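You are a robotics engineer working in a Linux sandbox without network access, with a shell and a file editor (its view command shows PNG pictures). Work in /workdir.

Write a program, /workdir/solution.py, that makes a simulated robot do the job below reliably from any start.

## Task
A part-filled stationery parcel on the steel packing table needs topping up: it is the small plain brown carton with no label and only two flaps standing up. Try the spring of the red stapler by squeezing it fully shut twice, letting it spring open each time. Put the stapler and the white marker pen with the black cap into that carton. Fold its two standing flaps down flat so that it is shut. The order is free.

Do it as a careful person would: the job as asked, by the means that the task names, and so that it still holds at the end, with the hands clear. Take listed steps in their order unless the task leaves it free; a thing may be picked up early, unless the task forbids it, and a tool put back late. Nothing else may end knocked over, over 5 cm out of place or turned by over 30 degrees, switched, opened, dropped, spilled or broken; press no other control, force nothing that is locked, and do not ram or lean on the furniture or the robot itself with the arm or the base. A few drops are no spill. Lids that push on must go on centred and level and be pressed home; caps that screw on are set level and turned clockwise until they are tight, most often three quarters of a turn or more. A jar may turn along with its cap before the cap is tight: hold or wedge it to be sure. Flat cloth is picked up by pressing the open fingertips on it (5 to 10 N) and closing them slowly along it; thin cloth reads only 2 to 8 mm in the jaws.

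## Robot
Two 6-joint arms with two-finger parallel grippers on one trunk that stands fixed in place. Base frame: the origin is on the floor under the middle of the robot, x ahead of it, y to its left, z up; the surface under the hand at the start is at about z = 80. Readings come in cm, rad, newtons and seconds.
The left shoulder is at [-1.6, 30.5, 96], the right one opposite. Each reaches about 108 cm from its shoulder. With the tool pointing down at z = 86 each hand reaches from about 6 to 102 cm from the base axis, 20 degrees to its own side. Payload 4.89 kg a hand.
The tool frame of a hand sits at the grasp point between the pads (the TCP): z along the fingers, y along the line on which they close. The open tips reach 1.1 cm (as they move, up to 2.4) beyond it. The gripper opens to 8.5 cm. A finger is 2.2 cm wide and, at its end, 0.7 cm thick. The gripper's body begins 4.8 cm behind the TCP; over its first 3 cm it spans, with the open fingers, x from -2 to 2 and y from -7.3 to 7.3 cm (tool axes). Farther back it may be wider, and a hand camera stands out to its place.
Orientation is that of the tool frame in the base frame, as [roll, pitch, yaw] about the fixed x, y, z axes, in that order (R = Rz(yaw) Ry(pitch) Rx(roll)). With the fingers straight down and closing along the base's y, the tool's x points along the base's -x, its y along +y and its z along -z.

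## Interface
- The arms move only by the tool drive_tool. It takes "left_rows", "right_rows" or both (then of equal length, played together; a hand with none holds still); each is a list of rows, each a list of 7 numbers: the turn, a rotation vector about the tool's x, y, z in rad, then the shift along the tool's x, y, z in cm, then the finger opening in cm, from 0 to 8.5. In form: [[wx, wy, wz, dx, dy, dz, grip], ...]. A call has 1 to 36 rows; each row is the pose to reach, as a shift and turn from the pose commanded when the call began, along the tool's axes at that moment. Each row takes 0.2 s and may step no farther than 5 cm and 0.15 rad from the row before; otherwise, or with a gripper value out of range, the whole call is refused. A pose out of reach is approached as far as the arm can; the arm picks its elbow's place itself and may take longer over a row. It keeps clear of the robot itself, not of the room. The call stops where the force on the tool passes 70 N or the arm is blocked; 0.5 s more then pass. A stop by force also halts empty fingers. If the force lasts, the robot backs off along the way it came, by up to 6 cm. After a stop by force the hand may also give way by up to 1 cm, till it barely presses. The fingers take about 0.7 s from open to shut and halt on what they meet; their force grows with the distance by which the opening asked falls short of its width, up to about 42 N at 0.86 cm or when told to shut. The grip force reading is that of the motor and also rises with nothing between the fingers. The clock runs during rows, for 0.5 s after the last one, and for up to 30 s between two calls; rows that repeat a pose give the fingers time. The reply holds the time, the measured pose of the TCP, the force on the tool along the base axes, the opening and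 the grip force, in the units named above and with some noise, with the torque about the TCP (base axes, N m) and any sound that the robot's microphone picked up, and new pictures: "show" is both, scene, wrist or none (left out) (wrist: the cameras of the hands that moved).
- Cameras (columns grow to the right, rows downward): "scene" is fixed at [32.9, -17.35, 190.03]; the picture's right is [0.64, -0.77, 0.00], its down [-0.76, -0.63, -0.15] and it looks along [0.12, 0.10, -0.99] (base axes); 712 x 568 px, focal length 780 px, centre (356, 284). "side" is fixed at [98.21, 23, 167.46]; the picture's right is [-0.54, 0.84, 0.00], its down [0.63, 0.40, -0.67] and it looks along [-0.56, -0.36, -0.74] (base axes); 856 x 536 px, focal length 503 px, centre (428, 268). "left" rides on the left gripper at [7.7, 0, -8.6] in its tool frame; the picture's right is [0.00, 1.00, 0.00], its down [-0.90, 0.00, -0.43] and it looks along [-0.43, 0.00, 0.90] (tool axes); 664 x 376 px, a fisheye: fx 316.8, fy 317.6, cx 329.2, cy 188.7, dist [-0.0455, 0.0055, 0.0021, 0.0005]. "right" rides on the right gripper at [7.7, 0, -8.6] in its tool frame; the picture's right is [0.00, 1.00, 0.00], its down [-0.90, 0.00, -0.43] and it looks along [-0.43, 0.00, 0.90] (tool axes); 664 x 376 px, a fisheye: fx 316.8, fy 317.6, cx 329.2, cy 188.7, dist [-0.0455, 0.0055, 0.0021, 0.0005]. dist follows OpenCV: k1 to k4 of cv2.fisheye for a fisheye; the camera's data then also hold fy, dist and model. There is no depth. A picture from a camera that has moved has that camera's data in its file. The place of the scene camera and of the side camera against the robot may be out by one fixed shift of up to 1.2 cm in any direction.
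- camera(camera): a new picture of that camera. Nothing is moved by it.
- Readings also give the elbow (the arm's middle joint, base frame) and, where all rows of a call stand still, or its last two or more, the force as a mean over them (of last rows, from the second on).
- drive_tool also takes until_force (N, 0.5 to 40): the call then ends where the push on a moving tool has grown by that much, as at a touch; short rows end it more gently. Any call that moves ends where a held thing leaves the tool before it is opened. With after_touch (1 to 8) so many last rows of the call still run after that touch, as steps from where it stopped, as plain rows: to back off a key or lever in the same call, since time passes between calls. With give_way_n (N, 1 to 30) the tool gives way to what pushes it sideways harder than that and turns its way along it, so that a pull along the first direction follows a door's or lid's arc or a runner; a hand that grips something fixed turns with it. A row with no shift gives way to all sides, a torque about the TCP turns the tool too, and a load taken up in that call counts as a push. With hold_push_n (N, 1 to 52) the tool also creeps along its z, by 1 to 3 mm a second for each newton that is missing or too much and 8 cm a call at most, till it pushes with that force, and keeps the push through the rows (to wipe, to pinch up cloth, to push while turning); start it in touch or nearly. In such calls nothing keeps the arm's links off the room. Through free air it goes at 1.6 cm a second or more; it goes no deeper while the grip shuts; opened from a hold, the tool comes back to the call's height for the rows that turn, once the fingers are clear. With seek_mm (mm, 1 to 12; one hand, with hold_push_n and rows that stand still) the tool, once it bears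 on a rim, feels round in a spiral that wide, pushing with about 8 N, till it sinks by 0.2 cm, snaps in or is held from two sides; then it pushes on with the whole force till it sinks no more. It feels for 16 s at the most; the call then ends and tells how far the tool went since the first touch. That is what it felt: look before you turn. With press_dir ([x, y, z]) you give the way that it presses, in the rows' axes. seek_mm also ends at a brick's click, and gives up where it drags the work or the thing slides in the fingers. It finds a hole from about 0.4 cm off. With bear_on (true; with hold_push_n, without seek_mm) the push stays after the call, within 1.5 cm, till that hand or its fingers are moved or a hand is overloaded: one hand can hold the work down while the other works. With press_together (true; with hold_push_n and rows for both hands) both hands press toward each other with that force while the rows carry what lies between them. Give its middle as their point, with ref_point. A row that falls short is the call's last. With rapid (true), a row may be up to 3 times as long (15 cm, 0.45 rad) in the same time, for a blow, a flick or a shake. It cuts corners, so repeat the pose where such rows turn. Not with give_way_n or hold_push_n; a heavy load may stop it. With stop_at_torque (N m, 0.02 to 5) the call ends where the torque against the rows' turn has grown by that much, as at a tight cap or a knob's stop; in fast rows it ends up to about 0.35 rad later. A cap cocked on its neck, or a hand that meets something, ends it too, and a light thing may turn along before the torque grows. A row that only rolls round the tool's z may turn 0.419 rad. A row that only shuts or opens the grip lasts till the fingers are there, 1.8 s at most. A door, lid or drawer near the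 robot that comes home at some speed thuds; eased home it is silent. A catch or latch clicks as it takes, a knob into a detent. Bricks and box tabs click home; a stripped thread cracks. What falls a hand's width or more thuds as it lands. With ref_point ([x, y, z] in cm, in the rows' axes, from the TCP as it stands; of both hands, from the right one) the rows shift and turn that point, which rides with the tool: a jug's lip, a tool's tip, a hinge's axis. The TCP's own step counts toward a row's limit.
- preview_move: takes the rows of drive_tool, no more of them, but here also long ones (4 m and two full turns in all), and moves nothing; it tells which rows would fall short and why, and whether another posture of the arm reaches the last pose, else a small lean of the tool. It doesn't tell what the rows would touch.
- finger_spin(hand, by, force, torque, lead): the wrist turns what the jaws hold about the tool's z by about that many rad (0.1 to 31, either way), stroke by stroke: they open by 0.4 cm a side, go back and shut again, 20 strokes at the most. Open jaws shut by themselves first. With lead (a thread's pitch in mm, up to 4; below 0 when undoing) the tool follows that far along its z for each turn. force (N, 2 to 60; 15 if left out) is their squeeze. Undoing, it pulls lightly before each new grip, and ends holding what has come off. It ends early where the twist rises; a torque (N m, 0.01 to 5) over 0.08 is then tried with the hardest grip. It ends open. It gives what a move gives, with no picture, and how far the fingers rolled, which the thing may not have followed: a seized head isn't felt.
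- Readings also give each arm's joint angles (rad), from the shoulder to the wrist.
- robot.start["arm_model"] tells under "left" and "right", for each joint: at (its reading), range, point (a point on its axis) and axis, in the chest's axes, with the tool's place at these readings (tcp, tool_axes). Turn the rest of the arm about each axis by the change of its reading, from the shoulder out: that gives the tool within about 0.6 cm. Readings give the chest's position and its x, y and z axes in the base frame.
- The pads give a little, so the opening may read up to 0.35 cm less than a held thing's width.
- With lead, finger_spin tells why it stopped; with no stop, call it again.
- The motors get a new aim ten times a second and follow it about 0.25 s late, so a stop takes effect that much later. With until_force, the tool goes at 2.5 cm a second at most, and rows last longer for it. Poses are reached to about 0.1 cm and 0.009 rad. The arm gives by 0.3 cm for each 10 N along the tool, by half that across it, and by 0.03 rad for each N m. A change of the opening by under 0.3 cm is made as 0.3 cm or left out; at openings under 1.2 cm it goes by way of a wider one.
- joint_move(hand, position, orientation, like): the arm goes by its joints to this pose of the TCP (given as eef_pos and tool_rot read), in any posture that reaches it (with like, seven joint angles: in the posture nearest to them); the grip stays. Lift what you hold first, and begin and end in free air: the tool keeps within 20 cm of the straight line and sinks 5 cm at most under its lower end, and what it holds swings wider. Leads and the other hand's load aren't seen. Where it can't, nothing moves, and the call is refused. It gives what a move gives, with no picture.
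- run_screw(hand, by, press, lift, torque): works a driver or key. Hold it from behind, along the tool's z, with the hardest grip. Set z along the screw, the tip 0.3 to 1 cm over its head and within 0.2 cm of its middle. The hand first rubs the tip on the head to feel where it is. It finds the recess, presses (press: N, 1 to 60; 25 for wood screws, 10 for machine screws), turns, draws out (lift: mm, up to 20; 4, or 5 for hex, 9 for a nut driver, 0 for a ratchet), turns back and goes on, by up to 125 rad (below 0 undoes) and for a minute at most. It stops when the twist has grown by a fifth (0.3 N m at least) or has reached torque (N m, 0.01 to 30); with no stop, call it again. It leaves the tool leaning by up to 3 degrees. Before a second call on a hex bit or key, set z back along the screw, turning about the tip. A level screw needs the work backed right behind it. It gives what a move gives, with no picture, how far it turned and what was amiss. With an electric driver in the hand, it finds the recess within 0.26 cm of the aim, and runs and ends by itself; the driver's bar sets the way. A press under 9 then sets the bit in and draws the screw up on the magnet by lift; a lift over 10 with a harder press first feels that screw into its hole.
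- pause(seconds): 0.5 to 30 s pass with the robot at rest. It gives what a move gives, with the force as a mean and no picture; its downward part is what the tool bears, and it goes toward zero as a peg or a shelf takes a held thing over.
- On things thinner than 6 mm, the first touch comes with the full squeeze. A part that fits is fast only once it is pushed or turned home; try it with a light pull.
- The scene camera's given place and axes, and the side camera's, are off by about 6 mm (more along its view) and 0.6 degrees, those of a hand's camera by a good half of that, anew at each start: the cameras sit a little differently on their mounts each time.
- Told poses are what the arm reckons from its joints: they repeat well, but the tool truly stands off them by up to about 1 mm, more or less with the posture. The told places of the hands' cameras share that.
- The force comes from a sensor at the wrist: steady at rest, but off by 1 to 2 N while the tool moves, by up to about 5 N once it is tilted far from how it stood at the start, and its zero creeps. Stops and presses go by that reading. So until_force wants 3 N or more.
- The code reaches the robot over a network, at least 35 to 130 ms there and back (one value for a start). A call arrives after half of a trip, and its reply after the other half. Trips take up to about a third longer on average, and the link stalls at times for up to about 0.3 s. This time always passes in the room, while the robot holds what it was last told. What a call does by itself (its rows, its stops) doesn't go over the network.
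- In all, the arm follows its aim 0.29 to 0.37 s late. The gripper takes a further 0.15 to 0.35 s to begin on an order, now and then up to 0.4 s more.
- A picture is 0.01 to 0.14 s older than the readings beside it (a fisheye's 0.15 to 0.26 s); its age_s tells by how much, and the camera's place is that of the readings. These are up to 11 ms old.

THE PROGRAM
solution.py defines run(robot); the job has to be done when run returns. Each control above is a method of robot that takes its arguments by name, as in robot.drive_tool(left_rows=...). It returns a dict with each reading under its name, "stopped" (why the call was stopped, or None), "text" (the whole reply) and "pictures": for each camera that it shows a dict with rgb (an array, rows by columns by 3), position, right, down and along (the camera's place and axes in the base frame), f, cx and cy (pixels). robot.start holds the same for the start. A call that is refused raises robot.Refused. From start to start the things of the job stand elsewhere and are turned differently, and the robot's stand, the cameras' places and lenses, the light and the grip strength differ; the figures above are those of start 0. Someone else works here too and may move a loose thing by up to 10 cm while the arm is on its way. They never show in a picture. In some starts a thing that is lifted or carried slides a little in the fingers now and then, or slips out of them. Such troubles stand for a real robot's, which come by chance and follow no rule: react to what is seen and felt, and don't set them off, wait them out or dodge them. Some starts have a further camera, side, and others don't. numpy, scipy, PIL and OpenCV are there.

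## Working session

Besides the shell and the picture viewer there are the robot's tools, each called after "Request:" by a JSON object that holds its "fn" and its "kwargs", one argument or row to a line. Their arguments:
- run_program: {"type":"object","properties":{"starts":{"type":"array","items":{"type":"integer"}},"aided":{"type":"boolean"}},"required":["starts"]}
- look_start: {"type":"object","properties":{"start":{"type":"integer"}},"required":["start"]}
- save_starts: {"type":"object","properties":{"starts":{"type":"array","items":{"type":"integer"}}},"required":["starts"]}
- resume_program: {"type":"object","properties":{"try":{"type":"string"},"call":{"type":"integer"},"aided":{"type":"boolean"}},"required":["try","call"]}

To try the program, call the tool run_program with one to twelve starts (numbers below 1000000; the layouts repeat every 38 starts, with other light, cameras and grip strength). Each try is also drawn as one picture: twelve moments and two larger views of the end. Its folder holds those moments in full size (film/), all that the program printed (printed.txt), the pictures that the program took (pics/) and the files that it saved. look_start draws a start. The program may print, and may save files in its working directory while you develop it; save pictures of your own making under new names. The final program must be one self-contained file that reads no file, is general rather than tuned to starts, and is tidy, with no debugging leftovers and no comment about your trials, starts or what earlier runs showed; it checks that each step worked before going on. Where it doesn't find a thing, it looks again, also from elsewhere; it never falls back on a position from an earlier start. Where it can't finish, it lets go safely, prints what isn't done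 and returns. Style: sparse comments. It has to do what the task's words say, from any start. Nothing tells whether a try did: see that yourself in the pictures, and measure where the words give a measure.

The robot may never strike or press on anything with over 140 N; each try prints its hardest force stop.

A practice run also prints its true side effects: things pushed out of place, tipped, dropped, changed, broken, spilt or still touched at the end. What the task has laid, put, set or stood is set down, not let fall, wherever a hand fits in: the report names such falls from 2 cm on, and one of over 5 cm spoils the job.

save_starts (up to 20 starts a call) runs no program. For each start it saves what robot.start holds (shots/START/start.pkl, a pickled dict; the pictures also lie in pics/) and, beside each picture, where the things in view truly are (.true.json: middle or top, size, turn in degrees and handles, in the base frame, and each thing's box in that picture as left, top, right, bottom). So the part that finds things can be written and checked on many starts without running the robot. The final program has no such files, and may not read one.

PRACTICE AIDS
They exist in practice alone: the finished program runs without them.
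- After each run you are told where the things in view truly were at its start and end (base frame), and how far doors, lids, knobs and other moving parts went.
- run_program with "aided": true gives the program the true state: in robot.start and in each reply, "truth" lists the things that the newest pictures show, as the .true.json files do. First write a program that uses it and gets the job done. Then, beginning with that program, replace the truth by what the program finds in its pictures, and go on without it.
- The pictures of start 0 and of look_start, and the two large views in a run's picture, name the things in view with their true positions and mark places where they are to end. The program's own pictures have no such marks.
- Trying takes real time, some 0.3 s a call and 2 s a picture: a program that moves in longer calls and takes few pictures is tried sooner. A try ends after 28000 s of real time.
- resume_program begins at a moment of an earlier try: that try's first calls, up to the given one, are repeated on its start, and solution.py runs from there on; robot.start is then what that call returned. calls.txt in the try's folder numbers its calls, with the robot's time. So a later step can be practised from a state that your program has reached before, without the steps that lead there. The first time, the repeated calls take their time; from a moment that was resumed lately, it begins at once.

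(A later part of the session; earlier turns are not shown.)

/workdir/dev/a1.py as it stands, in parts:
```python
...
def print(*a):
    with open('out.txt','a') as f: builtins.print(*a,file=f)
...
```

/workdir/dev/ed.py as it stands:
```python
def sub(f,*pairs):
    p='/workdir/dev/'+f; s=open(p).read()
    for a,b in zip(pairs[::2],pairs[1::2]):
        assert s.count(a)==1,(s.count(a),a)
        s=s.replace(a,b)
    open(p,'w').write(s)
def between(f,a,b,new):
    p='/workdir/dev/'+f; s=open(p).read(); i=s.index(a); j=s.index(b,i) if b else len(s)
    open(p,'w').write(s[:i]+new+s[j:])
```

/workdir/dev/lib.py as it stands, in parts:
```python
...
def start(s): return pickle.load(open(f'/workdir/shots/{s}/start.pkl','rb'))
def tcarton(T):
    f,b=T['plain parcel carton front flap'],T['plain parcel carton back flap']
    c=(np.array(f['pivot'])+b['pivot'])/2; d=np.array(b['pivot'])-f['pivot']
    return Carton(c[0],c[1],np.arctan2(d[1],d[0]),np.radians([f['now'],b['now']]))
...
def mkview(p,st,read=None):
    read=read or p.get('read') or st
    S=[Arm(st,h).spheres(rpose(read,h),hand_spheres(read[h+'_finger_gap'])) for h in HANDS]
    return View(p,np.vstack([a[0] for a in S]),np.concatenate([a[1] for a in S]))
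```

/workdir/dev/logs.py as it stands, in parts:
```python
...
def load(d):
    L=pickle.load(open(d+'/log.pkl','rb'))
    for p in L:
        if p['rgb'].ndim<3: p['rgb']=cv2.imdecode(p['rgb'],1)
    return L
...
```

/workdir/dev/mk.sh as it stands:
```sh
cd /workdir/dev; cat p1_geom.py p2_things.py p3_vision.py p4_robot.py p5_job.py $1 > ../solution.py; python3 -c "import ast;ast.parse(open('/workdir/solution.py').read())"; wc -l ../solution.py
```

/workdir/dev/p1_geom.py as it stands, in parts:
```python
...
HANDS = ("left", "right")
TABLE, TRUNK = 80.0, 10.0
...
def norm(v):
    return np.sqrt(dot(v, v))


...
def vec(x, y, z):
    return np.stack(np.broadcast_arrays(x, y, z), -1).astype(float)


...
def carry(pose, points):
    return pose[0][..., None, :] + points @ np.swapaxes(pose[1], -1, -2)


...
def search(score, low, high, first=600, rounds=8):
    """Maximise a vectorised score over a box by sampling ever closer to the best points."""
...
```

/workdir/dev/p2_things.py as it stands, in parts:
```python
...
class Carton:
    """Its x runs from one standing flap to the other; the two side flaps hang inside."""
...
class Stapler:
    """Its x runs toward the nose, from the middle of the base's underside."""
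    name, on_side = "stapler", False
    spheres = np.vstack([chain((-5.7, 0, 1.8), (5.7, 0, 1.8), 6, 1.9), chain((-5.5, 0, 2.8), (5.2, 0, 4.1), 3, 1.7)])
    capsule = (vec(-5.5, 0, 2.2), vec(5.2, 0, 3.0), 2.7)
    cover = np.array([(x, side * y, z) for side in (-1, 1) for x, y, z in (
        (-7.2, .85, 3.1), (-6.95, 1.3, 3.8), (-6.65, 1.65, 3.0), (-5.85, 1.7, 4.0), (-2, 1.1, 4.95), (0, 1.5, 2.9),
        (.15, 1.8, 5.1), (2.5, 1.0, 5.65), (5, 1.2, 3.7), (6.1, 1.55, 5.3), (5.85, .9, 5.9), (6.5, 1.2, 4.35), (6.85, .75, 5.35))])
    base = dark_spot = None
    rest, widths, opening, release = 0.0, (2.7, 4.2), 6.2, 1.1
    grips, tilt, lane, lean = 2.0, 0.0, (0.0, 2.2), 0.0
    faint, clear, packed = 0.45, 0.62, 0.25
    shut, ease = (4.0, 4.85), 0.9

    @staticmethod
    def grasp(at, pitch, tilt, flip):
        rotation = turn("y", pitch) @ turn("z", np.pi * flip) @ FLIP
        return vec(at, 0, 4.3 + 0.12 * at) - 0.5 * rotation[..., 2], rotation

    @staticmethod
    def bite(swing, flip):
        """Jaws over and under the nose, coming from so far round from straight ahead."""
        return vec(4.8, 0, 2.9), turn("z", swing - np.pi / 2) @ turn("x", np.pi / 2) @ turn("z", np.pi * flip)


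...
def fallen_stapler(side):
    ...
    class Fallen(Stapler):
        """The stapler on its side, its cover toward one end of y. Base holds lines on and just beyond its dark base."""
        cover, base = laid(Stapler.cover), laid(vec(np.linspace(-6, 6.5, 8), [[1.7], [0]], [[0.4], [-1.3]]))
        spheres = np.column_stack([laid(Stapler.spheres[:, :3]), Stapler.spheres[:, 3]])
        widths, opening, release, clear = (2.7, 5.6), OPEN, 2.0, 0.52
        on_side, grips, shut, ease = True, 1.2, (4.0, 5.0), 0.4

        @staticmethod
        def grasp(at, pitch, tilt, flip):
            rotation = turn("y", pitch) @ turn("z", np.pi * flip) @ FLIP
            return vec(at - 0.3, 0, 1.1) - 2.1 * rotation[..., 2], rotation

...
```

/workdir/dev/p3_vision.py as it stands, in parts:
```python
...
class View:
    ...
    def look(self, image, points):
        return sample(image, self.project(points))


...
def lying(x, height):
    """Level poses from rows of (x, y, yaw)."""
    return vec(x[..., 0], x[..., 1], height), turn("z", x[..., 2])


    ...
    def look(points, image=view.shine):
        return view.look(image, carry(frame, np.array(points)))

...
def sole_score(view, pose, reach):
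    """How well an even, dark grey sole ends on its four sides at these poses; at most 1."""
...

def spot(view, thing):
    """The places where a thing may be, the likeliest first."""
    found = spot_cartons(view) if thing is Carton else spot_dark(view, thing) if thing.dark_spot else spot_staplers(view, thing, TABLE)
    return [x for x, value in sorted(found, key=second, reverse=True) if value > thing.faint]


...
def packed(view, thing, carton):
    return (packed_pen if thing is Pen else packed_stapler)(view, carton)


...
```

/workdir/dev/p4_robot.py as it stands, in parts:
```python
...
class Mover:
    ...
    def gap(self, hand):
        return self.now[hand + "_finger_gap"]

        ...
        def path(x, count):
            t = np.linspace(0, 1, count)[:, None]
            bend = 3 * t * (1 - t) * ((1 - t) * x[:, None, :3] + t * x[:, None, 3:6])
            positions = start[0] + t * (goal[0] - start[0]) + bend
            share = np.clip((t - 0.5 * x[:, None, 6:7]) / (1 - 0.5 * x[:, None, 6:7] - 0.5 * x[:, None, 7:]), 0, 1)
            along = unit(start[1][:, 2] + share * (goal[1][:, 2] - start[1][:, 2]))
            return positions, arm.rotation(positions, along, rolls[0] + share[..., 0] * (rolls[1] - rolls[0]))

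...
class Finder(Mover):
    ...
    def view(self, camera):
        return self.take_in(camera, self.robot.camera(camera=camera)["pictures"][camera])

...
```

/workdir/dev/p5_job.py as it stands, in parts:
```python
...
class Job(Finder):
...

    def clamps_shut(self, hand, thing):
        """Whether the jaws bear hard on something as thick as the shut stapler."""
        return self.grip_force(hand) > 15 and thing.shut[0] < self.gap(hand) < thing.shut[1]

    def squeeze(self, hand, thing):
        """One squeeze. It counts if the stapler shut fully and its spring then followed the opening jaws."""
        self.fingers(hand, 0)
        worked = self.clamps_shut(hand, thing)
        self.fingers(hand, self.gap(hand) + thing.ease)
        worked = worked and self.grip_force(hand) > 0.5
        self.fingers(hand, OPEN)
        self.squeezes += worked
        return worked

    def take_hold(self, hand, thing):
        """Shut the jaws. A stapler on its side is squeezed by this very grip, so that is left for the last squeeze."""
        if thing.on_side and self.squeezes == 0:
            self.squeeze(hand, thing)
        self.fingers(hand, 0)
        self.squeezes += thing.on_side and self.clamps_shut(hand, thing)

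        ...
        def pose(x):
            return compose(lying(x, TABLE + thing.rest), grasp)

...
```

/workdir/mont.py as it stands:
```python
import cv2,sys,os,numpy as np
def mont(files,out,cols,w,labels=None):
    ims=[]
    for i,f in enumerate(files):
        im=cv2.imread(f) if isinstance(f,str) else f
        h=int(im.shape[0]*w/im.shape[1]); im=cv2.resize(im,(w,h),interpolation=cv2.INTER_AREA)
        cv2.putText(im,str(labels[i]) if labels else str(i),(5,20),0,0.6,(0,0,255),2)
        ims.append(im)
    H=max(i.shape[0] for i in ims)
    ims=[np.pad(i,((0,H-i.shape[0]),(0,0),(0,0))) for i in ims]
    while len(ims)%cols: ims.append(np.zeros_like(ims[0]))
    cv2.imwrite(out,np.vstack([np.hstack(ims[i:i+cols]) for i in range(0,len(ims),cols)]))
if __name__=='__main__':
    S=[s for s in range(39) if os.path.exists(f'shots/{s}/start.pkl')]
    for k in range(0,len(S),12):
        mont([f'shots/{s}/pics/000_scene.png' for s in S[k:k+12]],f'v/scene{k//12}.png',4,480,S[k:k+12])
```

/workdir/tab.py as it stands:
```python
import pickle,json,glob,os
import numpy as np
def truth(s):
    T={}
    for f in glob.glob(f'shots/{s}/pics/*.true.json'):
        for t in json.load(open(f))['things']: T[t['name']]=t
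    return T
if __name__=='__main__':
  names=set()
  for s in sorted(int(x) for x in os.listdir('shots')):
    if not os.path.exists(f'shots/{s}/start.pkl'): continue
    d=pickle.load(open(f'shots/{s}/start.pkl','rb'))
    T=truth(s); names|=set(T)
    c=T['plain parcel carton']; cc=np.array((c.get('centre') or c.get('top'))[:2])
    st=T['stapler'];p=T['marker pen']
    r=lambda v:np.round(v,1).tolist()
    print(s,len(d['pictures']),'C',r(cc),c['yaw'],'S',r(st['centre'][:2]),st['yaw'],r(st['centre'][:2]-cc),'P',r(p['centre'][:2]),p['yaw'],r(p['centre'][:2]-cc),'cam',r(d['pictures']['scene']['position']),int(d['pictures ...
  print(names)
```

View /workdir/runs/030_start11/film.png

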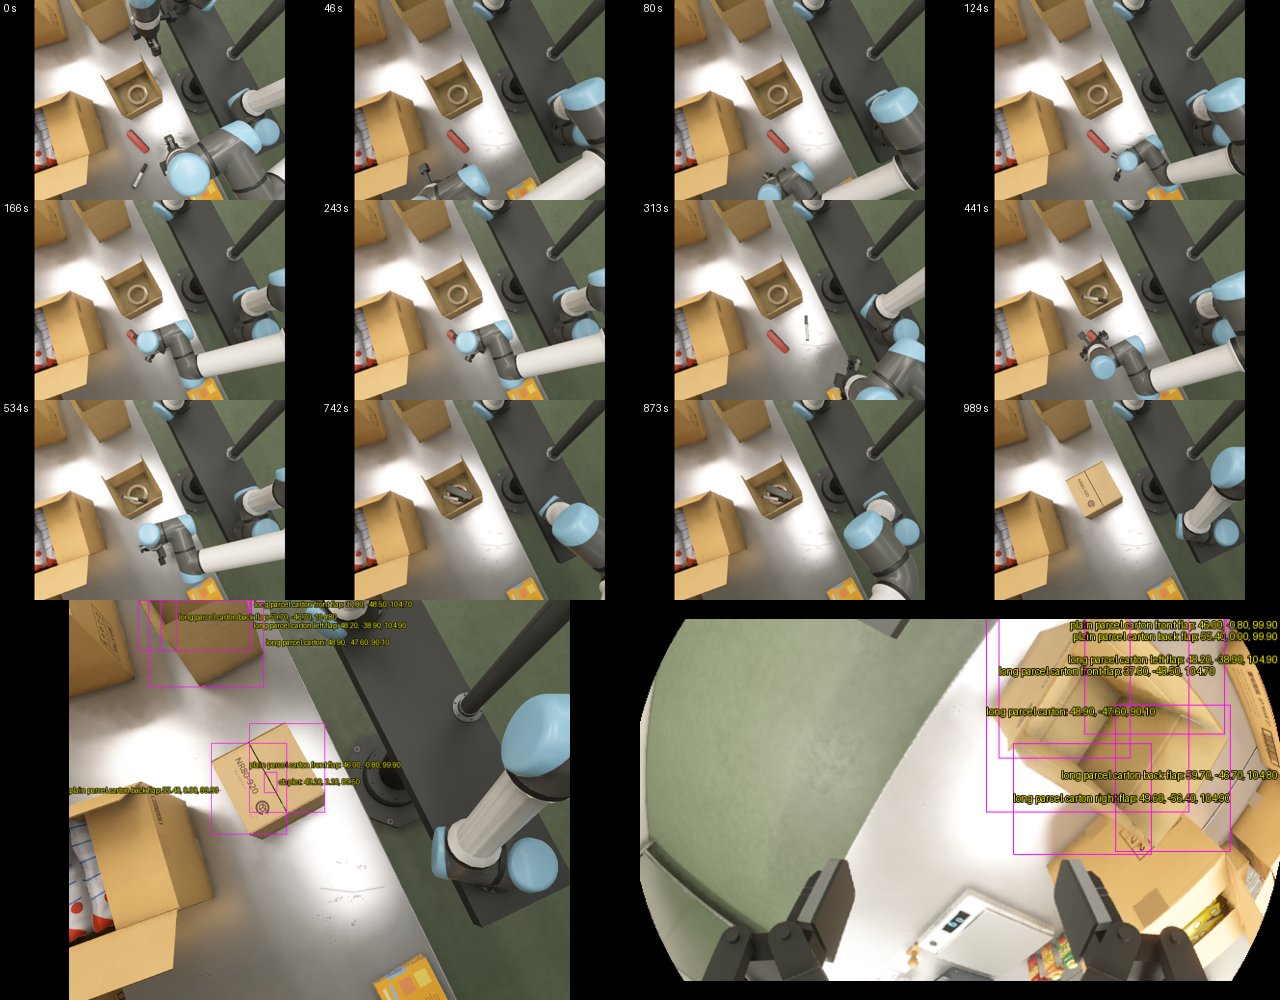

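```bash
cd /workdir/dev; cat lib.py | head -40; cat logs.py | head -40; cat m1.py
```

```text
import sys,pickle
sys.path.insert(0,'/workdir'); sys.path.insert(0,'/workdir/dev')
import os
for _f in ('p1_geom','p2_things','p3_vision','p4_robot','p5_job'):
    if os.path.exists(f'/workdir/dev/{_f}.py'): exec(compile(open(f'/workdir/dev/{_f}.py').read(),f'/workdir/dev/{_f}.py','exec'))
np.set_printoptions(precision=2, suppress=True, linewidth=160)
from logs import load
from mont import mont
from tab import truth
def start(s): return pickle.load(open(f'/workdir/shots/{s}/start.pkl','rb'))
def tcarton(T):
    f,b=T['plain parcel carton front flap'],T['plain parcel carton back flap']
    c=(np.array(f['pivot'])+b['pivot'])/2; d=np.array(b['pivot'])-f['pivot']
    return Carton(c[0],c[1],np.arctan2(d[1],d[0]),np.radians([f['now'],b['now']]))
def rpose(r,hand): return np.array(r[hand+'_eef_pos']),Rotation.from_euler('xyz',r[hand+'_tool_rot']).as_matrix()
def tstapler(T):
    t=T['stapler']; a=T['stapler arm']; y=unit(a['axis']); return np.r_[t['centre'][:2],np.arctan2(y[1],y[0])-np.pi/2]
def tpen(T):
    t=T['marker pen']; return np.r_[t['centre'][:2],np.radians(t['yaw'])]
def tc(T):
    c=tcarton(T); return np.r_[c.pose[0][:2],c.yaw]
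def wrap(a,p=2*np.pi): return (a+p/2)%p-p/2
RUNS=[f'runs/006_start{s}' for s in (1,4,7,11,13,16,19,23,26,30,36,37)]+['runs/005_start0']
STARTS=[i for i in range(39) if i!=6]
def mkview(p,st,read=None):
    read=read or p.get('read') or st
    S=[Arm(st,h).spheres(rpose(read,h),hand_spheres(read[h+'_finger_gap'])) for h in HANDS]
    return View(p,np.vstack([a[0] for a in S]),np.concatenate([a[1] for a in S]))
import pickle,cv2,glob,sys
sys.path.insert(0,'/workdir')
from mont import mont
def load(d):
    L=pickle.load(open(d+'/log.pkl','rb'))
    for p in L:
        if p['rgb'].ndim<3: p['rgb']=cv2.imdecode(p['rgb'],1)
    return L
if __name__=='__main__':
    L=load(sys.argv[1]); tags=sys.argv[2:]
    L=[p for p in L if (p['tag'] in tags if tags else p['cam'] in('left','right'))]
    mont([p['rgb'][...,::-1].copy() for p in L],'v/a.png',4,480,[f"{i} {p['tag']} {p['cam']}" for i,p in enumerate(L)])
import sys,time; sys.path.insert(0,'/workdir/dev'); sys.path.insert(0,'/workdir')
import lib; from lib import *
import boxes
class R: pass
_s=lib.search; best=[]
for s in [int(a) for a in sys.argv[1:]] or STARTS[:37]:
    st=start(s); T=truth(s); r=R(); r.start=st; j=Job(r); j.move_carton(tcarton(T))
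    j.homes={'stapler':tstapler(T),'marker':tpen(T)}; j.places[Stapler]=lying(tstapler(T),80)
    j.places[Pen]=j.berth(Pen,np.array([0.62,0,1,0.]))
    Q=boxes.room(s)
    class C:
        def distance(self,p): return ndimage.map_coordinates(F,np.moveaxis((p-Clutter.CORNER)/2,-1,0),order=1,mode='nearest')-1
    g=Clutter().grid; m=np.zeros(g.shape[:3],bool); q=np.round((boxes.qpoints(Q)-Clutter.CORNER)/2).astype(int); q=q[((q>=0)&(q<m.shape)).all(1)]; m[tuple(q.T)]=1; F=2*ndimage.distance_transform_edt(~m); j.clutter=C()
    hand,ap,gr,hint=j.plan_grasp(Stapler); j.held[hand]=(Stapler,gr); j.now=dict(st); j.now[hand+'_finger_gap']=3.6; del j.places[Stapler]
    t=time.time(); (pl,ready,bite),room=j.plan_meeting(hand); t=time.time()-t; h=other_hand(hand)
    A=compose(pl,gr); S=[(hand,A,hand_spheres(3.6)),(h,bite,hand_spheres(OPEN)),(h,ready,hand_spheres(OPEN))]; B=[j.arms[a].spheres(b,c)[:2] for a,b,c in S]
    mid=carry(pl,vec(0,0,2.5)[None])[0]
    print(s,hand[0],'at %.1f p %.1f cam %.0f'%(gr[0][0],gr[1][0,2],gr[1][0,0]),'room %.1f'%room,np.min([j.clearance(*x) for x in S],0).round(1),'fl %.1f ap %.1f'%(min(low_room(*b,pl[0]) for b in B),room_between(*B[0],*B[1])),'dx %.0f z %.0f c %.0f'%(mid[0]-j.carton.pose[0][0],mid[2]-80,j.carton.distance(mid)),'tilt %.0f %.0f'%tuple(np.degrees(np.arccos([-A[1][2,2],-bite[1][2,2]]))),'%.1fs'%t,flush=True)
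```

```bash
cd /workdir; cat > dev/u1.py <<'EOF'
import sys,time; sys.path.insert(0,'/workdir/dev'); sys.path.insert(0,'/workdir')
import lib; from lib import *
st=start(11)
def sole(view,carton):
    height=TABLE+Carton.ROLL_TOP; m=carton.pose[0][:2]
    x,v=search(lambda x: sole_score(view,lying(x,height),0.6),[*m-5,-np.pi],[*m+5,np.pi],8000)
    return x,v
L=load('runs/030_start11'); c=Carton(50.77,-0.25,0.08)
for i in (3,4,14,15,16,43,44):
    v=mkview(L[i],st); t=time.time(); print(i,sole(v,c),time.time()-t)
mont([L[i]['rgb'][...,::-1].copy() for i in (3,14,15,16)],'v/a.png',2,660,['3','14','15','16'])
# negatives
for r in ('029_start5','029_start7','029_start11','029_start333','029_start334'):
    s=int(r.split('start')[1]); L=load('runs/'+r); st=start(s%38)
    for p in L:
        if p['cam'] in HANDS and 'plain parcel carton front flap' in p['truth']:
            c=tcarton(p['truth']); 
            if norm(np.array(p['read'][p['cam']+'_eef_pos'])[:2]-c.pose[0][:2])<6: print(r,p['tag'],sole(mkview(p,st),c)[1].__round__(2))
EOF
python3 dev/u1.py
```

```text
3 (array([50.8 , -0.82,  1.79]), 0.2641977071762085) 0.08574795722961426
4 (array([51.24,  0.46, -1.28]), 0.31980764865875244) 0.08540678024291992
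14 (array([55.37, -3.74,  0.74]), 0.5531794428825378) 0.0870826244354248
15 (array([51.75,  0.87, -1.15]), 0.43355226516723633) 0.08394002914428711
16 (array([51.83,  4.65, -2.07]), 0.2514590620994568) 0.08681488037109375
43 (array([54.94, -0.92,  0.15]), 0.22914862632751465) 0.0862274169921875
44 (array([51.8 ,  0.77, -1.12]), 0.362067848443985) 0.09351229667663574
029_start5 2 0.14
029_start5 3 0.14
029_start5 10 0.73
029_start5 11 0.59
029_start5 18 0.84
029_start5 19 0.53
029_start5 20 0.2
029_start5 21 0.3
029_start7 2 0.17
029_start7 3 0.19
029_start7 10 0.66
029_start7 11 0.77
029_start7 18 0.86
029_start7 19 0.64
029_start7 20 0.26
029_start7 21 0.35
029_start11 2 0.2
029_start11 3 0.18
029_start11 10 0.72
029_start11 11 0.72
029_start11 18 0.85
029_start11 19 0.6
029_start11 20 0.18
029_start11 21 0.3
029_start333 2 0.18
029_start333 3 0.19
029_start333 10 0.6
029_start333 11 0.62
029_start333 18 0.86
029_start333 19 0.65
029_start333 20 0.26
029_start333 21 0.23
029_start334 2 0.21
029_start334 3 0.1
029_start334 16 0.71
029_start334 17 0.6
029_start334 24 0.86
029_start334 25 0.56
029_start334 26 0.28
029_start334 27 0.27
```

View /workdir/v/a.png

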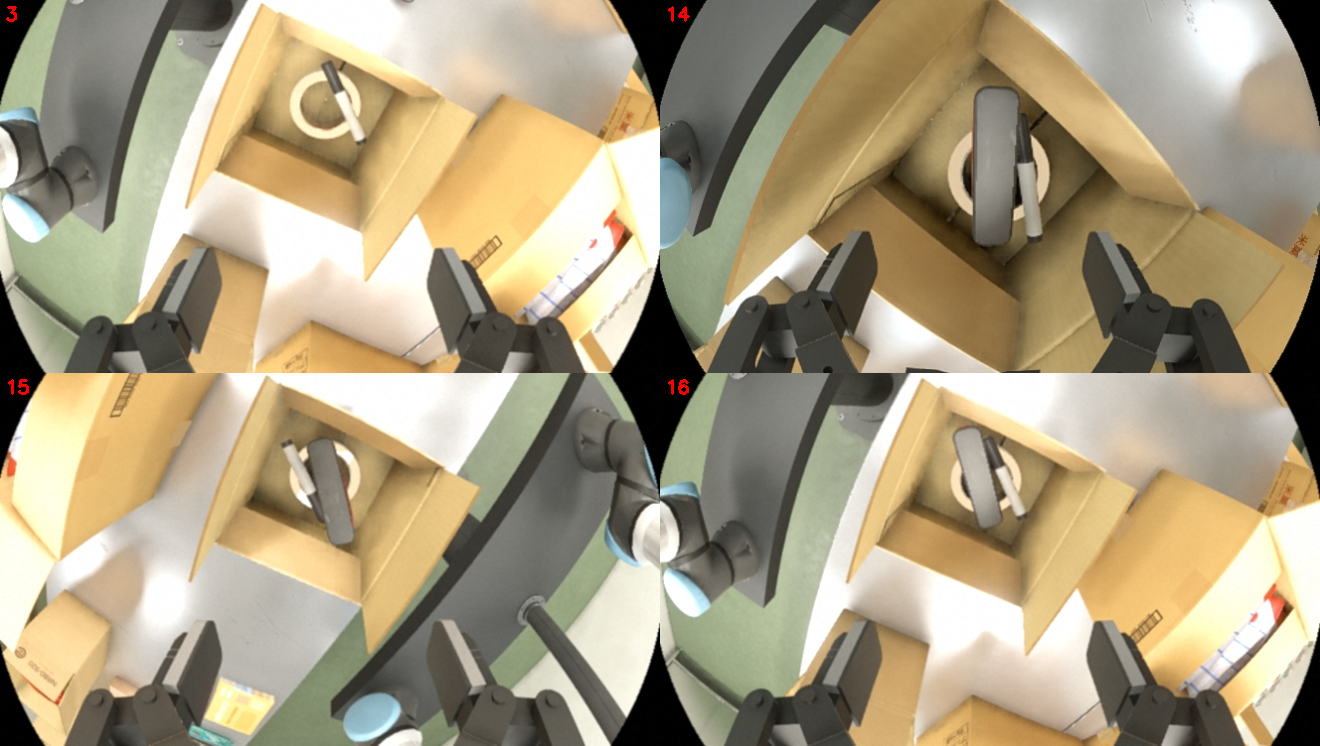

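```bash
cd /workdir; cat > dev/u1.py <<'EOF'
import sys,time; sys.path.insert(0,'/workdir/dev'); sys.path.insert(0,'/workdir')
import lib; from lib import *
st=start(11)
def sole(view,carton):
    height=TABLE+Carton.ROLL_TOP; m=carton.pose[0][:2]
    along,across=np.mgrid[-5:5.1:2.5,-1.2:1.3:1.2].reshape(2,-1)
    strip=vec(along,across,5.5)
    def score(x):
        return 0.55-np.nan_to_num(view.look(view.brown,carry(lying(x,height),strip)),nan=1).max(-1)
    x,v=search(score,[*m-3,-np.pi/2],[*m+3,np.pi/2],2000)
    return x,v
L=load('runs/030_start11'); c=Carton(50.77,-0.25,0.08)
for i in (3,4,14,15,16,43,44):
    v=mkview(L[i],st); t=time.time(); print(i,sole(v,c),time.time()-t)
for r in ('029_start5','029_start7','029_start11','029_start333','029_start334','029_start36','028_start0','028_start21'):
    s=int(r.split('start')[1]); L=load('runs/'+r); st=start(s%38); o=[]
    for p in L:
        if p['cam'] in HANDS and 'plain parcel carton front flap' in p['truth']:
            c=tcarton(p['truth']); 
            if norm(np.array(p['read'][p['cam']+'_eef_pos'])[:2]-c.pose[0][:2])<6: o.append((p['tag'],round(sole(mkview(p,st),c)[1],2)))
    print(r,o)
EOF
python3 dev/u1.py
```

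```text
3 (array([47.99,  1.82,  1.57]), 0.10952779650688171) 0.007130622863769531
4 (array([53.77, -0.41, -0.29]), 0.1069243848323822) 0.006767749786376953
14 (array([47.8 ,  1.29, -0.81]), 0.4647778868675232) 0.006916522979736328
15 (array([48.18,  2.05, -0.82]), 0.4529007375240326) 0.006485700607299805
16 (array([48.05,  1.06, -0.81]), 0.48412007093429565) 0.0064237117767333984
43 (array([48.12,  0.95, -0.8 ]), 0.488267183303833) 0.006543874740600586
44 (array([48.12,  1.96, -0.81]), 0.4432829022407532) 0.006426095962524414
029_start5 [('2', 0.13), ('3', 0.13), ('10', 0.14), ('11', 0.14), ('18', 0.17), ('19', 0.13), ('20', 0.52), ('21', 0.51)]
029_start7 [('2', 0.14), ('3', 0.15), ('10', 0.14), ('11', 0.18), ('18', -0.01), ('19', 0.05), ('20', 0.46), ('21', 0.47)]
029_start11 [('2', 0.09), ('3', 0.1), ('10', 0.31), ('11', 0.13), ('18', 0.16), ('19', 0.1), ('20', 0.43), ('21', 0.5)]
029_start333 [('2', 0.15), ('3', 0.15), ('10', 0.21), ('11', 0.23), ('18', -0.09), ('19', 0.11), ('20', 0.42), ('21', 0.43)]
029_start334 [('2', 0.11), ('3', 0.11), ('16', 0.13), ('17', 0.14), ('24', 0.02), ('25', 0.03), ('26', 0.4), ('27', 0.4)]
029_start36 [('2', 0.1), ('3', 0.11), ('10', 0.14), ('11', 0.15), ('26', 0.13), ('27', 0.16), ('28', 0.13), ('29', 0.15), ('30', 0.11), ('31', 0.11), ('38', 0.19), ('39', 0.13), ('40', 0.17), ('41', 0.22), ('42', 0.12), ('43', 0.11), ('50', 0.19), ('51', 0.18), ('52', 0.23), ('53', 0.2), ('54', 0.11), ('55', 0.12), ('62', 0.24), ('63', 0.1), ('64', 0.31), ('65', 0.32)]
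028_start0 [('2', 0.12), ('3', 0.14), ('21', 0.25), ('22', 0.1)]
028_start21 [('2', 0.11), ('3', 0.11), ('21', 0.28), ('22', 0.08)]
```

```bash
cd /workdir/dev; cat > x1.py <<'EOF'
from ed import *
sub('p2_things.py',
    "        on_side, grips, shut, ease = True, 1.2, (4.0, 5.0), 0.4\n", "        on_side, grips, ease = True, 1.2, 0.4\n",
    "shut, ease = (4.0, 4.85), 0.9", "shut, ease = (4.0, 5.0), 0.9")
sub('p5_job.py',
    "def clamps_shut(self, hand, thing):", "def clamps_shut(self, hand):",
    "thing.shut[0] < self.gap(hand) < thing.shut[1]", "Stapler.shut[0] < self.gap(hand) < Stapler.shut[1]",
    "worked = self.clamps_shut(hand, thing)", "worked = self.clamps_shut(hand)",
    "thing.on_side and self.clamps_shut(hand, thing)", "thing.on_side and self.clamps_shut(hand)")
sub('p3_vision.py',
'''def spot(view, thing):''','''def packed_sole(view, carton):
    """The upturned stapler's place in the carton, where its sole is less brown than card, and how clearly it shows."""
    height, middle = TABLE + Carton.ROLL_TOP, carton.pose[0][:2]
    sole = vec(*np.mgrid[-5:5.1:2.5, -1.2:1.3:1.2].reshape(2, -1), 5.5)

    def score(x):
        return 0.42 - np.nan_to_num(view.look(view.brown, carry(lying(x, height), sole)), nan=1).max(-1)

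    x, value = search(score, [*middle - 3, -np.pi / 2], [*middle + 3, np.pi / 2], 2000)
    return lying(x, height), value


def spot(view, thing):''',
'''    return (packed_pen if thing is Pen else packed_stapler)(view, carton)
''','''    tests = {Pen: [packed_pen], Upturned: [packed_stapler, packed_sole]}.get(thing, [packed_stapler])
    return max((test(view, carton) for test in tests), key=second)
''')
EOF
python3 x1.py; sh mk.sh trace.py
```

```text
1464 ../solution.py
```

Request:
{"fn": "run_program", "kwargs": {
  "starts": [36,213,249,26,329,330],
  "aided": true
}}

```text
start 36: the program ran to its end; ended at 387 s after 132 calls; force stops 0; side effects: stapler was let fall 3 cm into its place; picture: runs/031_start36/film.png
truly, at the start (base frame, cm): stapler arm middle [45.8, -10.7, 84.1], turned to -0.0 degrees (shut 0.0, open 9.0); stapler middle [45.8, -10.6, 81.6], turned -87.0 degrees; plain parcel carton top [50.7, -37.5, 80.6], turned -86.0 degrees; marker pen middle [54.5, -9.3, 80.9], turned -92.0 degrees; plain parcel carton front flap middle [41.2, -38.2, 104.8], turned to 1.7 degrees (shut 90.0, open -10.0); plain parcel carton back flap middle [60.0, -36.8, 104.8], turned to 3.4 degrees (shut 90.0, open -10.0); plain parcel carton right flap middle [51.3, -46.0, 95.6], turned to 168.0 degrees (shut 90.0, open -10.0); long parcel carton left flap middle [48.2, -76.0, 104.9], turned to 1.4 degrees (shut 90.0, open -10.0); plain parcel carton left flap middle [50.0, -29.0, 95.6], turned to 168.0 degrees (shut 90.0, open -10.0); long parcel carton front flap middle [37.8, -85.6, 104.7], turned to -10.0 degrees (shut 90.0, open -10.0); long parcel carton back flap middle [59.7, -83.8, 104.8], turned to -7.0 degrees (shut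 90.0, open -10.0); plain parcel carton middle [50.7, -37.5, 90.1], turned -86.0 degrees; custard puff case front flap middle [80.2, -68.7, 109.4], turned to 99.0 degrees (shut 90.0, open -10.0)
truly, at the end (base frame, cm): stapler arm middle [48.2, -38.1, 89.7], turned to -0.0 degrees (shut 0.0, open 9.0); stapler middle [48.2, -38.2, 87.2], turned 68.0 degrees; marker pen middle [53.2, -39.7, 86.6], turned -135.0 degrees; plain parcel carton front flap middle [45.9, -38.5, 99.9], turned to 90.1 degrees (shut 90.0, open -10.0); plain parcel carton back flap middle [55.3, -37.9, 99.9], turned to 90.0 degrees (shut 90.0, open -10.0); long parcel carton left flap middle [48.2, -76.0, 104.9], turned to 1.4 degrees (shut 90.0, open -10.0); long parcel carton front flap middle [37.8, -85.6, 104.7], turned to -10.0 degrees (shut 90.0, open -10.0); plain parcel carton right flap middle [51.1, -46.8, 95.5], turned to 168.5 degrees (shut 90.0, open -10.0); long parcel carton back flap middle [59.7, -83.8, 104.8], turned to -7.0 degrees (shut 90.0, open -10.0); long parcel carton right flap middle [49.6, -93.5, 104.9], turned to 0.0 degrees (shut 90.0, open -10.0)
truly, parts that move: stapler arm turns from 0 (shut) to 9 (open) degrees: -0 at the start, -0 to 9 on the way, -0 at the end; plain parcel carton front flap turns from 90 (shut) to -10 (open) degrees: 1.7 at the start, 1.7 to 90.1 on the way, 90.1 at the end; plain parcel carton back flap turns from 90 (shut) to -10 (open) degrees: 3.4 at the start, 3.4 to 90.2 on the way, 90 at the end; plain parcel carton right flap turns from 90 (shut) to -10 (open) degrees: 168 at the start, 168 to 168.5 on the way, 168.5 at the end; long parcel carton left flap turns from 90 (shut) to -10 (open) degrees: 1.4 at the start,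 1.4 to 1.4 on the way, 1.4 at the end; plain parcel carton left flap turns from 90 (shut) to -10 (open) degrees: 168 at the start, 168 to 168.1 on the way, 168.1 at the end; long parcel carton front flap turns from 90 (shut) to -10 (open) degrees: -10 at the start, -10 to -10 on the way, -10 at the end; long parcel carton back flap turns from 90 (shut) to -10 (open) degrees: -7 at the start, -7 to -7 on the way, -7 at the end
Done.

start 213: the program ran to its end; ended at 308 s after 103 calls; force stops 0; side effects: none; picture: runs/031_start213/film.png
truly, at the start (base frame, cm): stapler arm middle [44.7, 10.2, 84.1], turned to -0.0 degrees (shut 0.0, open 9.0); stapler middle [44.8, 10.1, 81.6], turned 141.0 degrees; plain parcel carton top [63.5, -17.9, 80.6], turned -86.0 degrees; marker pen middle [65.1, 8.0, 80.9], turned -39.0 degrees; plain parcel carton front flap middle [54.0, -18.6, 104.8], turned to 1.7 degrees (shut 90.0, open -10.0); plain parcel carton back flap middle [72.8, -17.2, 104.8], turned to 3.4 degrees (shut 90.0, open -10.0)
truly, at the end (base frame, cm): stapler arm middle [61.5, -18.0, 89.7], turned to -0.0 degrees (shut 0.0, open 9.0); stapler middle [61.4, -18.1, 87.2], turned 48.0 degrees; marker pen middle [65.9, -19.2, 86.6], turned -134.0 degrees; plain parcel carton front flap middle [58.8, -18.3, 99.9], turned to 90.1 degrees (shut 90.0, open -10.0); plain parcel carton back flap middle [68.2, -17.5, 99.9], turned to 90.0 degrees (shut 90.0, open -10.0); long parcel carton front flap middle [50.6, -66.0, 104.7], turned to -10.0 degrees (shut 90.0, open -10.0); long parcel carton left flap middle [61.0, -56.4, 104.9], turned to 1.4 degrees (shut 90.0, open -10.0); long parcel carton right flap middle [62.4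, -73.9, 104.9], turned to 0.0 degrees (shut 90.0, open -10.0); long parcel carton back flap middle [72.5, -64.2, 104.8], turned to -7.0 degrees (shut 90.0, open -10.0)
truly, parts that move: stapler arm turns from 0 (shut) to 9 (open) degrees: -0 at the start, -0 to 9 on the way, -0 at the end; plain parcel carton front flap turns from 90 (shut) to -10 (open) degrees: 1.7 at the start, 1.7 to 90.1 on the way, 90.1 at the end; plain parcel carton back flap turns from 90 (shut) to -10 (open) degrees: 3.4 at the start, 3.4 to 90 on the way, 90 at the end; long parcel carton front flap turns from 90 (shut) to -10 (open) degrees: -10 at the start, -10 to -10 on the way, -10 at the end; long parcel carton left flap turns from 90 (shut) to -10 (open) degrees: 1.4 at the start, 1.4 to 1.4 on the way, 1.4 at the end; long parcel carton right flap turns from 90 (shut) to -10 (open) degrees: 0 at the start, 0 to 0 on the way, 0 at the end; long parcel carton back flap turns from 90 (shut) to -10 (open) degrees: -7 at the start, -7 to -7 on the way, -7 at the end; plain parcel carton right flap turns from 90 (shut) to -10 (open) degrees: 168 at the start, 168 to 168.1 on the way, 168.1 at the end
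Done.

start 249: the program ran to its end; ended at 292 s after 96 calls; force stops 0; side effects: none; picture: runs/031_start249/film.png
truly, at the start (base frame, cm): stapler arm middle [55.3, 11.8, 84.1], turned to -0.0 degrees (shut 0.0, open 9.0); stapler middle [55.4, 11.7, 81.6], turned 123.0 degrees; plain parcel carton top [58.1, -22.9, 80.6], turned -86.0 degrees; marker pen middle [62.5, -3.4, 80.9], turned -29.0 degrees; plain parcel carton front flap middle [48.6, -23.6, 104.8], turned to 1.7 degrees (shut 90.0, open -10.0); plain parcel carton back flap middle [67.4, -22.2, 104.8], turned to 3.4 degrees (shut 90.0, open -10.0); plain parcel carton right flap middle [58.8, -31.4, 95.6], turned to 168.0 degrees (shut 90.0, open -10.0); long parcel carton left flap middle [55.6, -61.4, 104.9], turned to 1.4 degrees (shut 90.0, open -10.0); plain parcel carton left flap middle [57.4, -14.4, 95.6], turned to 168.0 degrees (shut 90.0, open -10.0); plain parcel carton middle [58.1, -22.9, 90.1], turned -86.0 degrees; rice cracker case front flap middle [83.0, -5.6, 106.8], turned to 97.2 degrees (shut 90.0, open -10.0); long parcel carton front flap middle [45.2, -71.0, 104.7], turned to -10.0 degrees (shut 90.0, open -10.0)
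truly, at the end (base frame, cm): stapler arm middle [59.3, -21.9, 89.7], turned to -0.0 degrees (shut 0.0, open 9.0); stapler middle [59.1, -21.8, 87.2], turned -28.0 degrees; marker pen middle [57.7, -25.9, 86.6], turned -25.0 degrees; plain parcel carton front flap middle [53.4, -23.3, 99.9], turned to 90.1 degrees (shut 90.0, open -10.0); plain parcel carton back flap middle [62.8, -22.5, 99.9], turned to 90.0 degrees (shut 90.0, open -10.0); long parcel carton front flap middle [45.2, -71.0, 104.7], turned to -10.0 degrees (shut 90.0, open -10.0); long parcel carton left flap middle [55.6, -61.4, 104.9], turned to 1.4 degrees (shut 90.0, open -10.0); long parcel carton right flap middle [57.0, -78.9, 104.9], turned to 0.0 degrees (shut 90.0, open -10.0); long parcel carton back flap middle [67.1, -69.2, 104.8], turned to -7.0 degrees (shut 90.0, open -10.0)
truly, parts that move: stapler arm turns from 0 (shut) to 9 (open) degrees: -0 at the start, -0 to 9 on the way, -0 at the end; plain parcel carton front flap turns from 90 (shut) to -10 (open) degrees: 1.7 at the start, 1.7 to 90.1 on the way, 90.1 at the end; plain parcel carton back flap turns from 90 (shut) to -10 (open) degrees: 3.4 at the start, 3.4 to 90.1 on the way, 90 at the end; plain parcel carton right flap turns from 90 (shut) to -10 (open) degrees: 168 at the start, 168 to 168.1 on the way, 168.1 at the end; long parcel carton left flap turns from 90 (shut) to -10 (open) degrees: 1.4 at the start, 1.4 to 1.4 on the way, 1.4 at the end; plain parcel carton left flap turns from 90 (shut) to -10 (open) degrees: 168 at the start, 168 to 168.1 on the way, 168.1 at the end; rice cracker case front flap turns from 90 (shut) to -10 (open) degrees: 97.2 at the start, 97.2 to 97.2 on the way, 97.2 at the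 end; long parcel carton front flap turns from 90 (shut) to -10 (open) degrees: -10 at the start, -10 to -10 on the way, -10 at the end
Done.

start 26: the program ran to its end; ended at 278 s after 93 calls; force stops 0; side effects: none; picture: runs/031_start26/film.png
truly, at the start (base frame, cm): stapler arm middle [31.5, 40.8, 84.1], turned to -0.0 degrees (shut 0.0, open 9.0); stapler middle [31.5, 40.7, 81.6], turned 73.0 degrees; plain parcel carton top [45.7, -4.4, 80.6], turned -86.0 degrees; marker pen middle [54.1, 31.3, 80.9], turned 109.0 degrees; plain parcel carton front flap middle [36.2, -5.1, 104.8], turned to 1.7 degrees (shut 90.0, open -10.0); plain parcel carton back flap middle [55.0, -3.7, 104.8], turned to 3.4 degrees (shut 90.0, open -10.0); plain parcel carton right flap middle [46.4, -12.9, 95.6], turned to 168.0 degrees (shut 90.0, open -10.0); plain parcel carton left flap middle [45.0, 4.1, 95.6], turned to 168.0 degrees (shut 90.0, open -10.0); plain parcel carton middle [45.7, -4.4, 90.1], turned -86.0 degrees; rice cracker case front flap middle [78.0, 4.4, 106.8], turned to 97.2 degrees (shut 90.0, open -10.0); brown tape roll middle [45.7, -4.4, 83.1], turned -90.0 degrees; long parcel carton left flap middle [43.2, -42.9, 104.9], turned to 1.4 degrees (shut 90.0, open -10.0); rice cracker case right flap middle [90.4, -7.2, 114.2], turned to 26.9 degrees (shut 90.0, open -10.0)
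truly, at the end (base frame, cm): stapler arm middle [45.1, -5.2, 89.7], turned to -0.0 degrees (shut 0.0, open 9.0); stapler middle [45.0, -5.2, 87.2], turned -36.0 degrees; plain parcel carton top [45.7, -4.4, 80.6], turned -86.0 degrees; marker pen middle [47.7, -2.5, 86.5], turned 144.0 degrees; plain parcel carton front flap middle [41.0, -4.8, 99.9], turned to 90.1 degrees (shut 90.0, open -10.0); plain parcel carton back flap middle [50.4, -4.0, 99.9], turned to 90.0 degrees (shut 90.0, open -10.0); long parcel carton front flap middle [32.8, -52.5, 104.7], turned to -10.0 degrees (shut 90.0, open -10.0); long parcel carton right flap middle [44.6, -60.4, 104.9], turned to 0.0 degrees (shut 90.0, open -10.0); long parcel carton left flap middle [43.2, -42.9, 104.9], turned to 1.4 degrees (shut 90.0, open -10.0); long parcel carton back flap middle [54.7, -50.7, 104.8], turned to -7.0 degrees (shut 90.0, open -10.0); long parcel carton middle [43.9, -51.6, 90.1], turned -85.0 degrees; custard puff case front flap middle [75.2, -63.7, 109.4], turned to 99.0 degrees (shut 90.0, open -10.0)
truly, parts that move: stapler arm turns from 0 (shut) to 9 (open) degrees: -0 at the start, -0 to 9 on the way, -0 at the end; plain parcel carton front flap turns from 90 (shut) to -10 (open) degrees: 1.7 at the start, 1.7 to 90.1 on the way, 90.1 at the end; plain parcel carton back flap turns from 90 (shut) to -10 (open) degrees: 3.4 at the start, 3.4 to 90.1 on the way, 90 at the end; plain parcel carton right flap turns from 90 (shut) to -10 (open) degrees: 168 at the start, 168 to 168.1 on the way, 168.1 at the end; plain parcel carton left flap turns from 90 (shut) to -10 (open) degrees: 168 at the start, 168 to 168.1 on the way, 168.1 at the end; rice cracker case front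 flap turns from 90 (shut) to -10 (open) degrees: 97.2 at the start, 97.2 to 97.2 on the way, 97.2 at the end; long parcel carton left flap turns from 90 (shut) to -10 (open) degrees: 1.4 at the start, 1.4 to 1.4 on the way, 1.4 at the end; rice cracker case right flap turns from 90 (shut) to -10 (open) degrees: 26.9 at the start, 26.9 to 26.9 on the way, 26.9 at the end
Done.

start 329: the program ran to its end; ended at 923 s after 303 calls; force stops 0; side effects: stapler was let fall 3 cm into its place; picture: runs/031_start329/film.png
truly, at the start (base frame, cm): stapler arm middle [36.6, -10.7, 84.1], turned to -0.0 degrees (shut 0.0, open 9.0); stapler middle [36.7, -10.6, 81.6], turned -111.0 degrees; plain parcel carton top [50.7, -35.7, 80.6], turned -86.0 degrees; marker pen middle [62.5, -5.3, 80.9], turned 43.0 degrees; plain parcel carton front flap middle [41.2, -36.4, 104.8], turned to 1.7 degrees (shut 90.0, open -10.0); plain parcel carton back flap middle [60.0, -35.0, 104.8], turned to 3.4 degrees (shut 90.0, open -10.0); long parcel carton left flap middle [48.2, -74.2, 104.9], turned to 1.4 degrees (shut 90.0, open -10.0); plain parcel carton right flap middle [51.3, -44.2, 95.6], turned to 168.0 degrees (shut 90.0, open -10.0); plain parcel carton left flap middle [50.0, -27.2, 95.6], turned to 168.0 degrees (shut 90.0, open -10.0); long parcel carton back flap middle [59.7, -82.0, 104.8], turned to -7.0 degrees (shut 90.0, open -10.0); long parcel carton front flap middle [37.8, -83.8, 104.7], turned to -10.0 degrees (shut 90.0, open -10.0); custard puff case front flap middle [80.2, -68.7, 109.4], turned to 99.0 degrees (shut 90.0, open -10.0); plain parcel carton middle [50.7, -35.7, 90.1], turned -86.0 degrees; long parcel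 carton right flap middle [49.6, -91.7, 104.9], turned to 0.0 degrees (shut 90.0, open -10.0)
truly, at the end (base frame, cm): stapler arm middle [52.3, -35.6, 90.7], turned to -0.0 degrees (shut 0.0, open 9.0); stapler middle [52.5, -35.3, 88.2], turned 111.0 degrees; marker pen middle [52.1, -31.3, 86.6], turned -16.0 degrees; plain parcel carton front flap middle [46.3, -36.1, 99.8], turned to 90.5 degrees (shut 90.0, open -10.0); plain parcel carton back flap middle [55.7, -34.9, 99.8], turned to 90.5 degrees (shut 90.0, open -10.0); long parcel carton left flap middle [48.2, -74.2, 104.9], turned to 1.4 degrees (shut 90.0, open -10.0); long parcel carton front flap middle [37.8, -83.8, 104.7], turned to -10.0 degrees (shut 90.0, open -10.0); plain parcel carton right flap middle [52.0, -44.2, 95.5], turned to 170.0 degrees (shut 90.0, open -10.0); long parcel carton back flap middle [59.7, -82.0, 104.8], turned to -7.0 degrees (shut 90.0, open -10.0); long parcel carton right flap middle [49.6, -91.7, 104.9], turned to 0.0 degrees (shut 90.0, open -10.0)
truly, parts that move: stapler arm turns from 0 (shut) to 9 (open) degrees: -0 at the start, -0 to 9 on the way, -0 at the end; plain parcel carton front flap turns from 90 (shut) to -10 (open) degrees: 1.7 at the start, 1.7 to 90.5 on the way, 90.5 at the end; plain parcel carton back flap turns from 90 (shut) to -10 (open) degrees: 3.4 at the start, 3.4 to 90.6 on the way, 90.5 at the end; long parcel carton left flap turns from 90 (shut) to -10 (open) degrees: 1.4 at the start, 1.4 to 1.4 on the way, 1.4 at the end; plain parcel carton right flap turns from 90 (shut) to -10 (open) degrees: 168 at the start, 168 to 170 on the way, 170 at the end; plain parcel carton left flap turns from 90 (shut) to -10 (open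) degrees: 168 at the start, 168 to 169.4 on the way, 169.4 at the end; long parcel carton back flap turns from 90 (shut) to -10 (open) degrees: -7 at the start, -7 to -7 on the way, -7 at the end; long parcel carton front flap turns from 90 (shut) to -10 (open) degrees: -10 at the start, -10 to -10 on the way, -10 at the end
Done.

start 330: the program ran to its end; ended at 327 s after 106 calls; force stops 0; side effects: none; picture: runs/031_start330/film.png
truly, at the start (base frame, cm): stapler arm middle [31.5, 40.8, 84.1], turned to -0.0 degrees (shut 0.0, open 9.0); stapler middle [31.5, 40.7, 81.6], turned 73.0 degrees; plain parcel carton top [45.7, -4.4, 80.6], turned -86.0 degrees; marker pen middle [54.1, 31.3, 80.9], turned 109.0 degrees; plain parcel carton front flap middle [36.2, -5.1, 104.8], turned to 1.7 degrees (shut 90.0, open -10.0); plain parcel carton back flap middle [55.0, -3.7, 104.8], turned to 3.4 degrees (shut 90.0, open -10.0); plain parcel carton right flap middle [46.4, -12.9, 95.6], turned to 168.0 degrees (shut 90.0, open -10.0); plain parcel carton left flap middle [45.0, 4.1, 95.6], turned to 168.0 degrees (shut 90.0, open -10.0); long parcel carton left flap middle [43.2, -42.9, 104.9], turned to 1.4 degrees (shut 90.0, open -10.0); plain parcel carton middle [45.7, -4.4, 90.1], turned -86.0 degrees; brown tape roll middle [45.7, -4.4, 83.1], turned -90.0 degrees
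truly, at the end (base frame, cm): stapler arm middle [46.2, -2.3, 87.4], turned to -0.0 degrees (shut 0.0, open 9.0); stapler middle [44.7, -4.4, 87.5], turned 143.0 degrees; plain parcel carton top [45.7, -4.4, 80.6], turned -86.0 degrees; marker pen middle [48.1, 2.0, 81.6], turned 162.0 degrees; plain parcel carton front flap middle [41.0, -4.8, 99.9], turned to 90.1 degrees (shut 90.0, open -10.0); plain parcel carton back flap middle [50.4, -4.0, 99.9], turned to 90.0 degrees (shut 90.0, open -10.0); long parcel carton front flap middle [32.8, -52.5, 104.7], turned to -10.0 degrees (shut 90.0, open -10.0); long parcel carton right flap middle [44.6, -60.4, 104.9], turned to 0.0 degrees (shut 90.0, open -10.0); long parcel carton left flap middle [43.2, -42.9, 104.9], turned to 1.4 degrees (shut 90.0, open -10.0); long parcel carton back flap middle [54.7, -50.7, 104.8], turned to -7.0 degrees (shut 90.0, open -10.0); long parcel carton middle [43.9, -51.6, 90.1], turned -85.0 degrees
truly, parts that move: stapler arm turns from 0 (shut) to 9 (open) degrees: -0 at the start, -0 to 9 on the way, -0 at the end; plain parcel carton front flap turns from 90 (shut) to -10 (open) degrees: 1.7 at the start, 1.7 to 90.1 on the way, 90.1 at the end; plain parcel carton back flap turns from 90 (shut) to -10 (open) degrees: 3.4 at the start, 3.4 to 90.1 on the way, 90 at the end; plain parcel carton right flap turns from 90 (shut) to -10 (open) degrees: 168 at the start, 168 to 168.1 on the way, 168.1 at the end; plain parcel carton left flap turns from 90 (shut) to -10 (open) degrees: 168 at the start, 168 to 168.1 on the way, 168.1 at the end; long parcel carton left flap turns from 90 (shut) to -10 (open) degrees: 1.4 at the start, 1.4 to 1.4 on the way, 1.4 at the end;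 long parcel carton front flap turns from 90 (shut) to -10 (open) degrees: -10 at the start, -10 to -10 on the way, -10 at the end; long parcel carton right flap turns from 90 (shut) to -10 (open) degrees: 0 at the start, 0 to 0 on the way, 0 at the end
Done.
```

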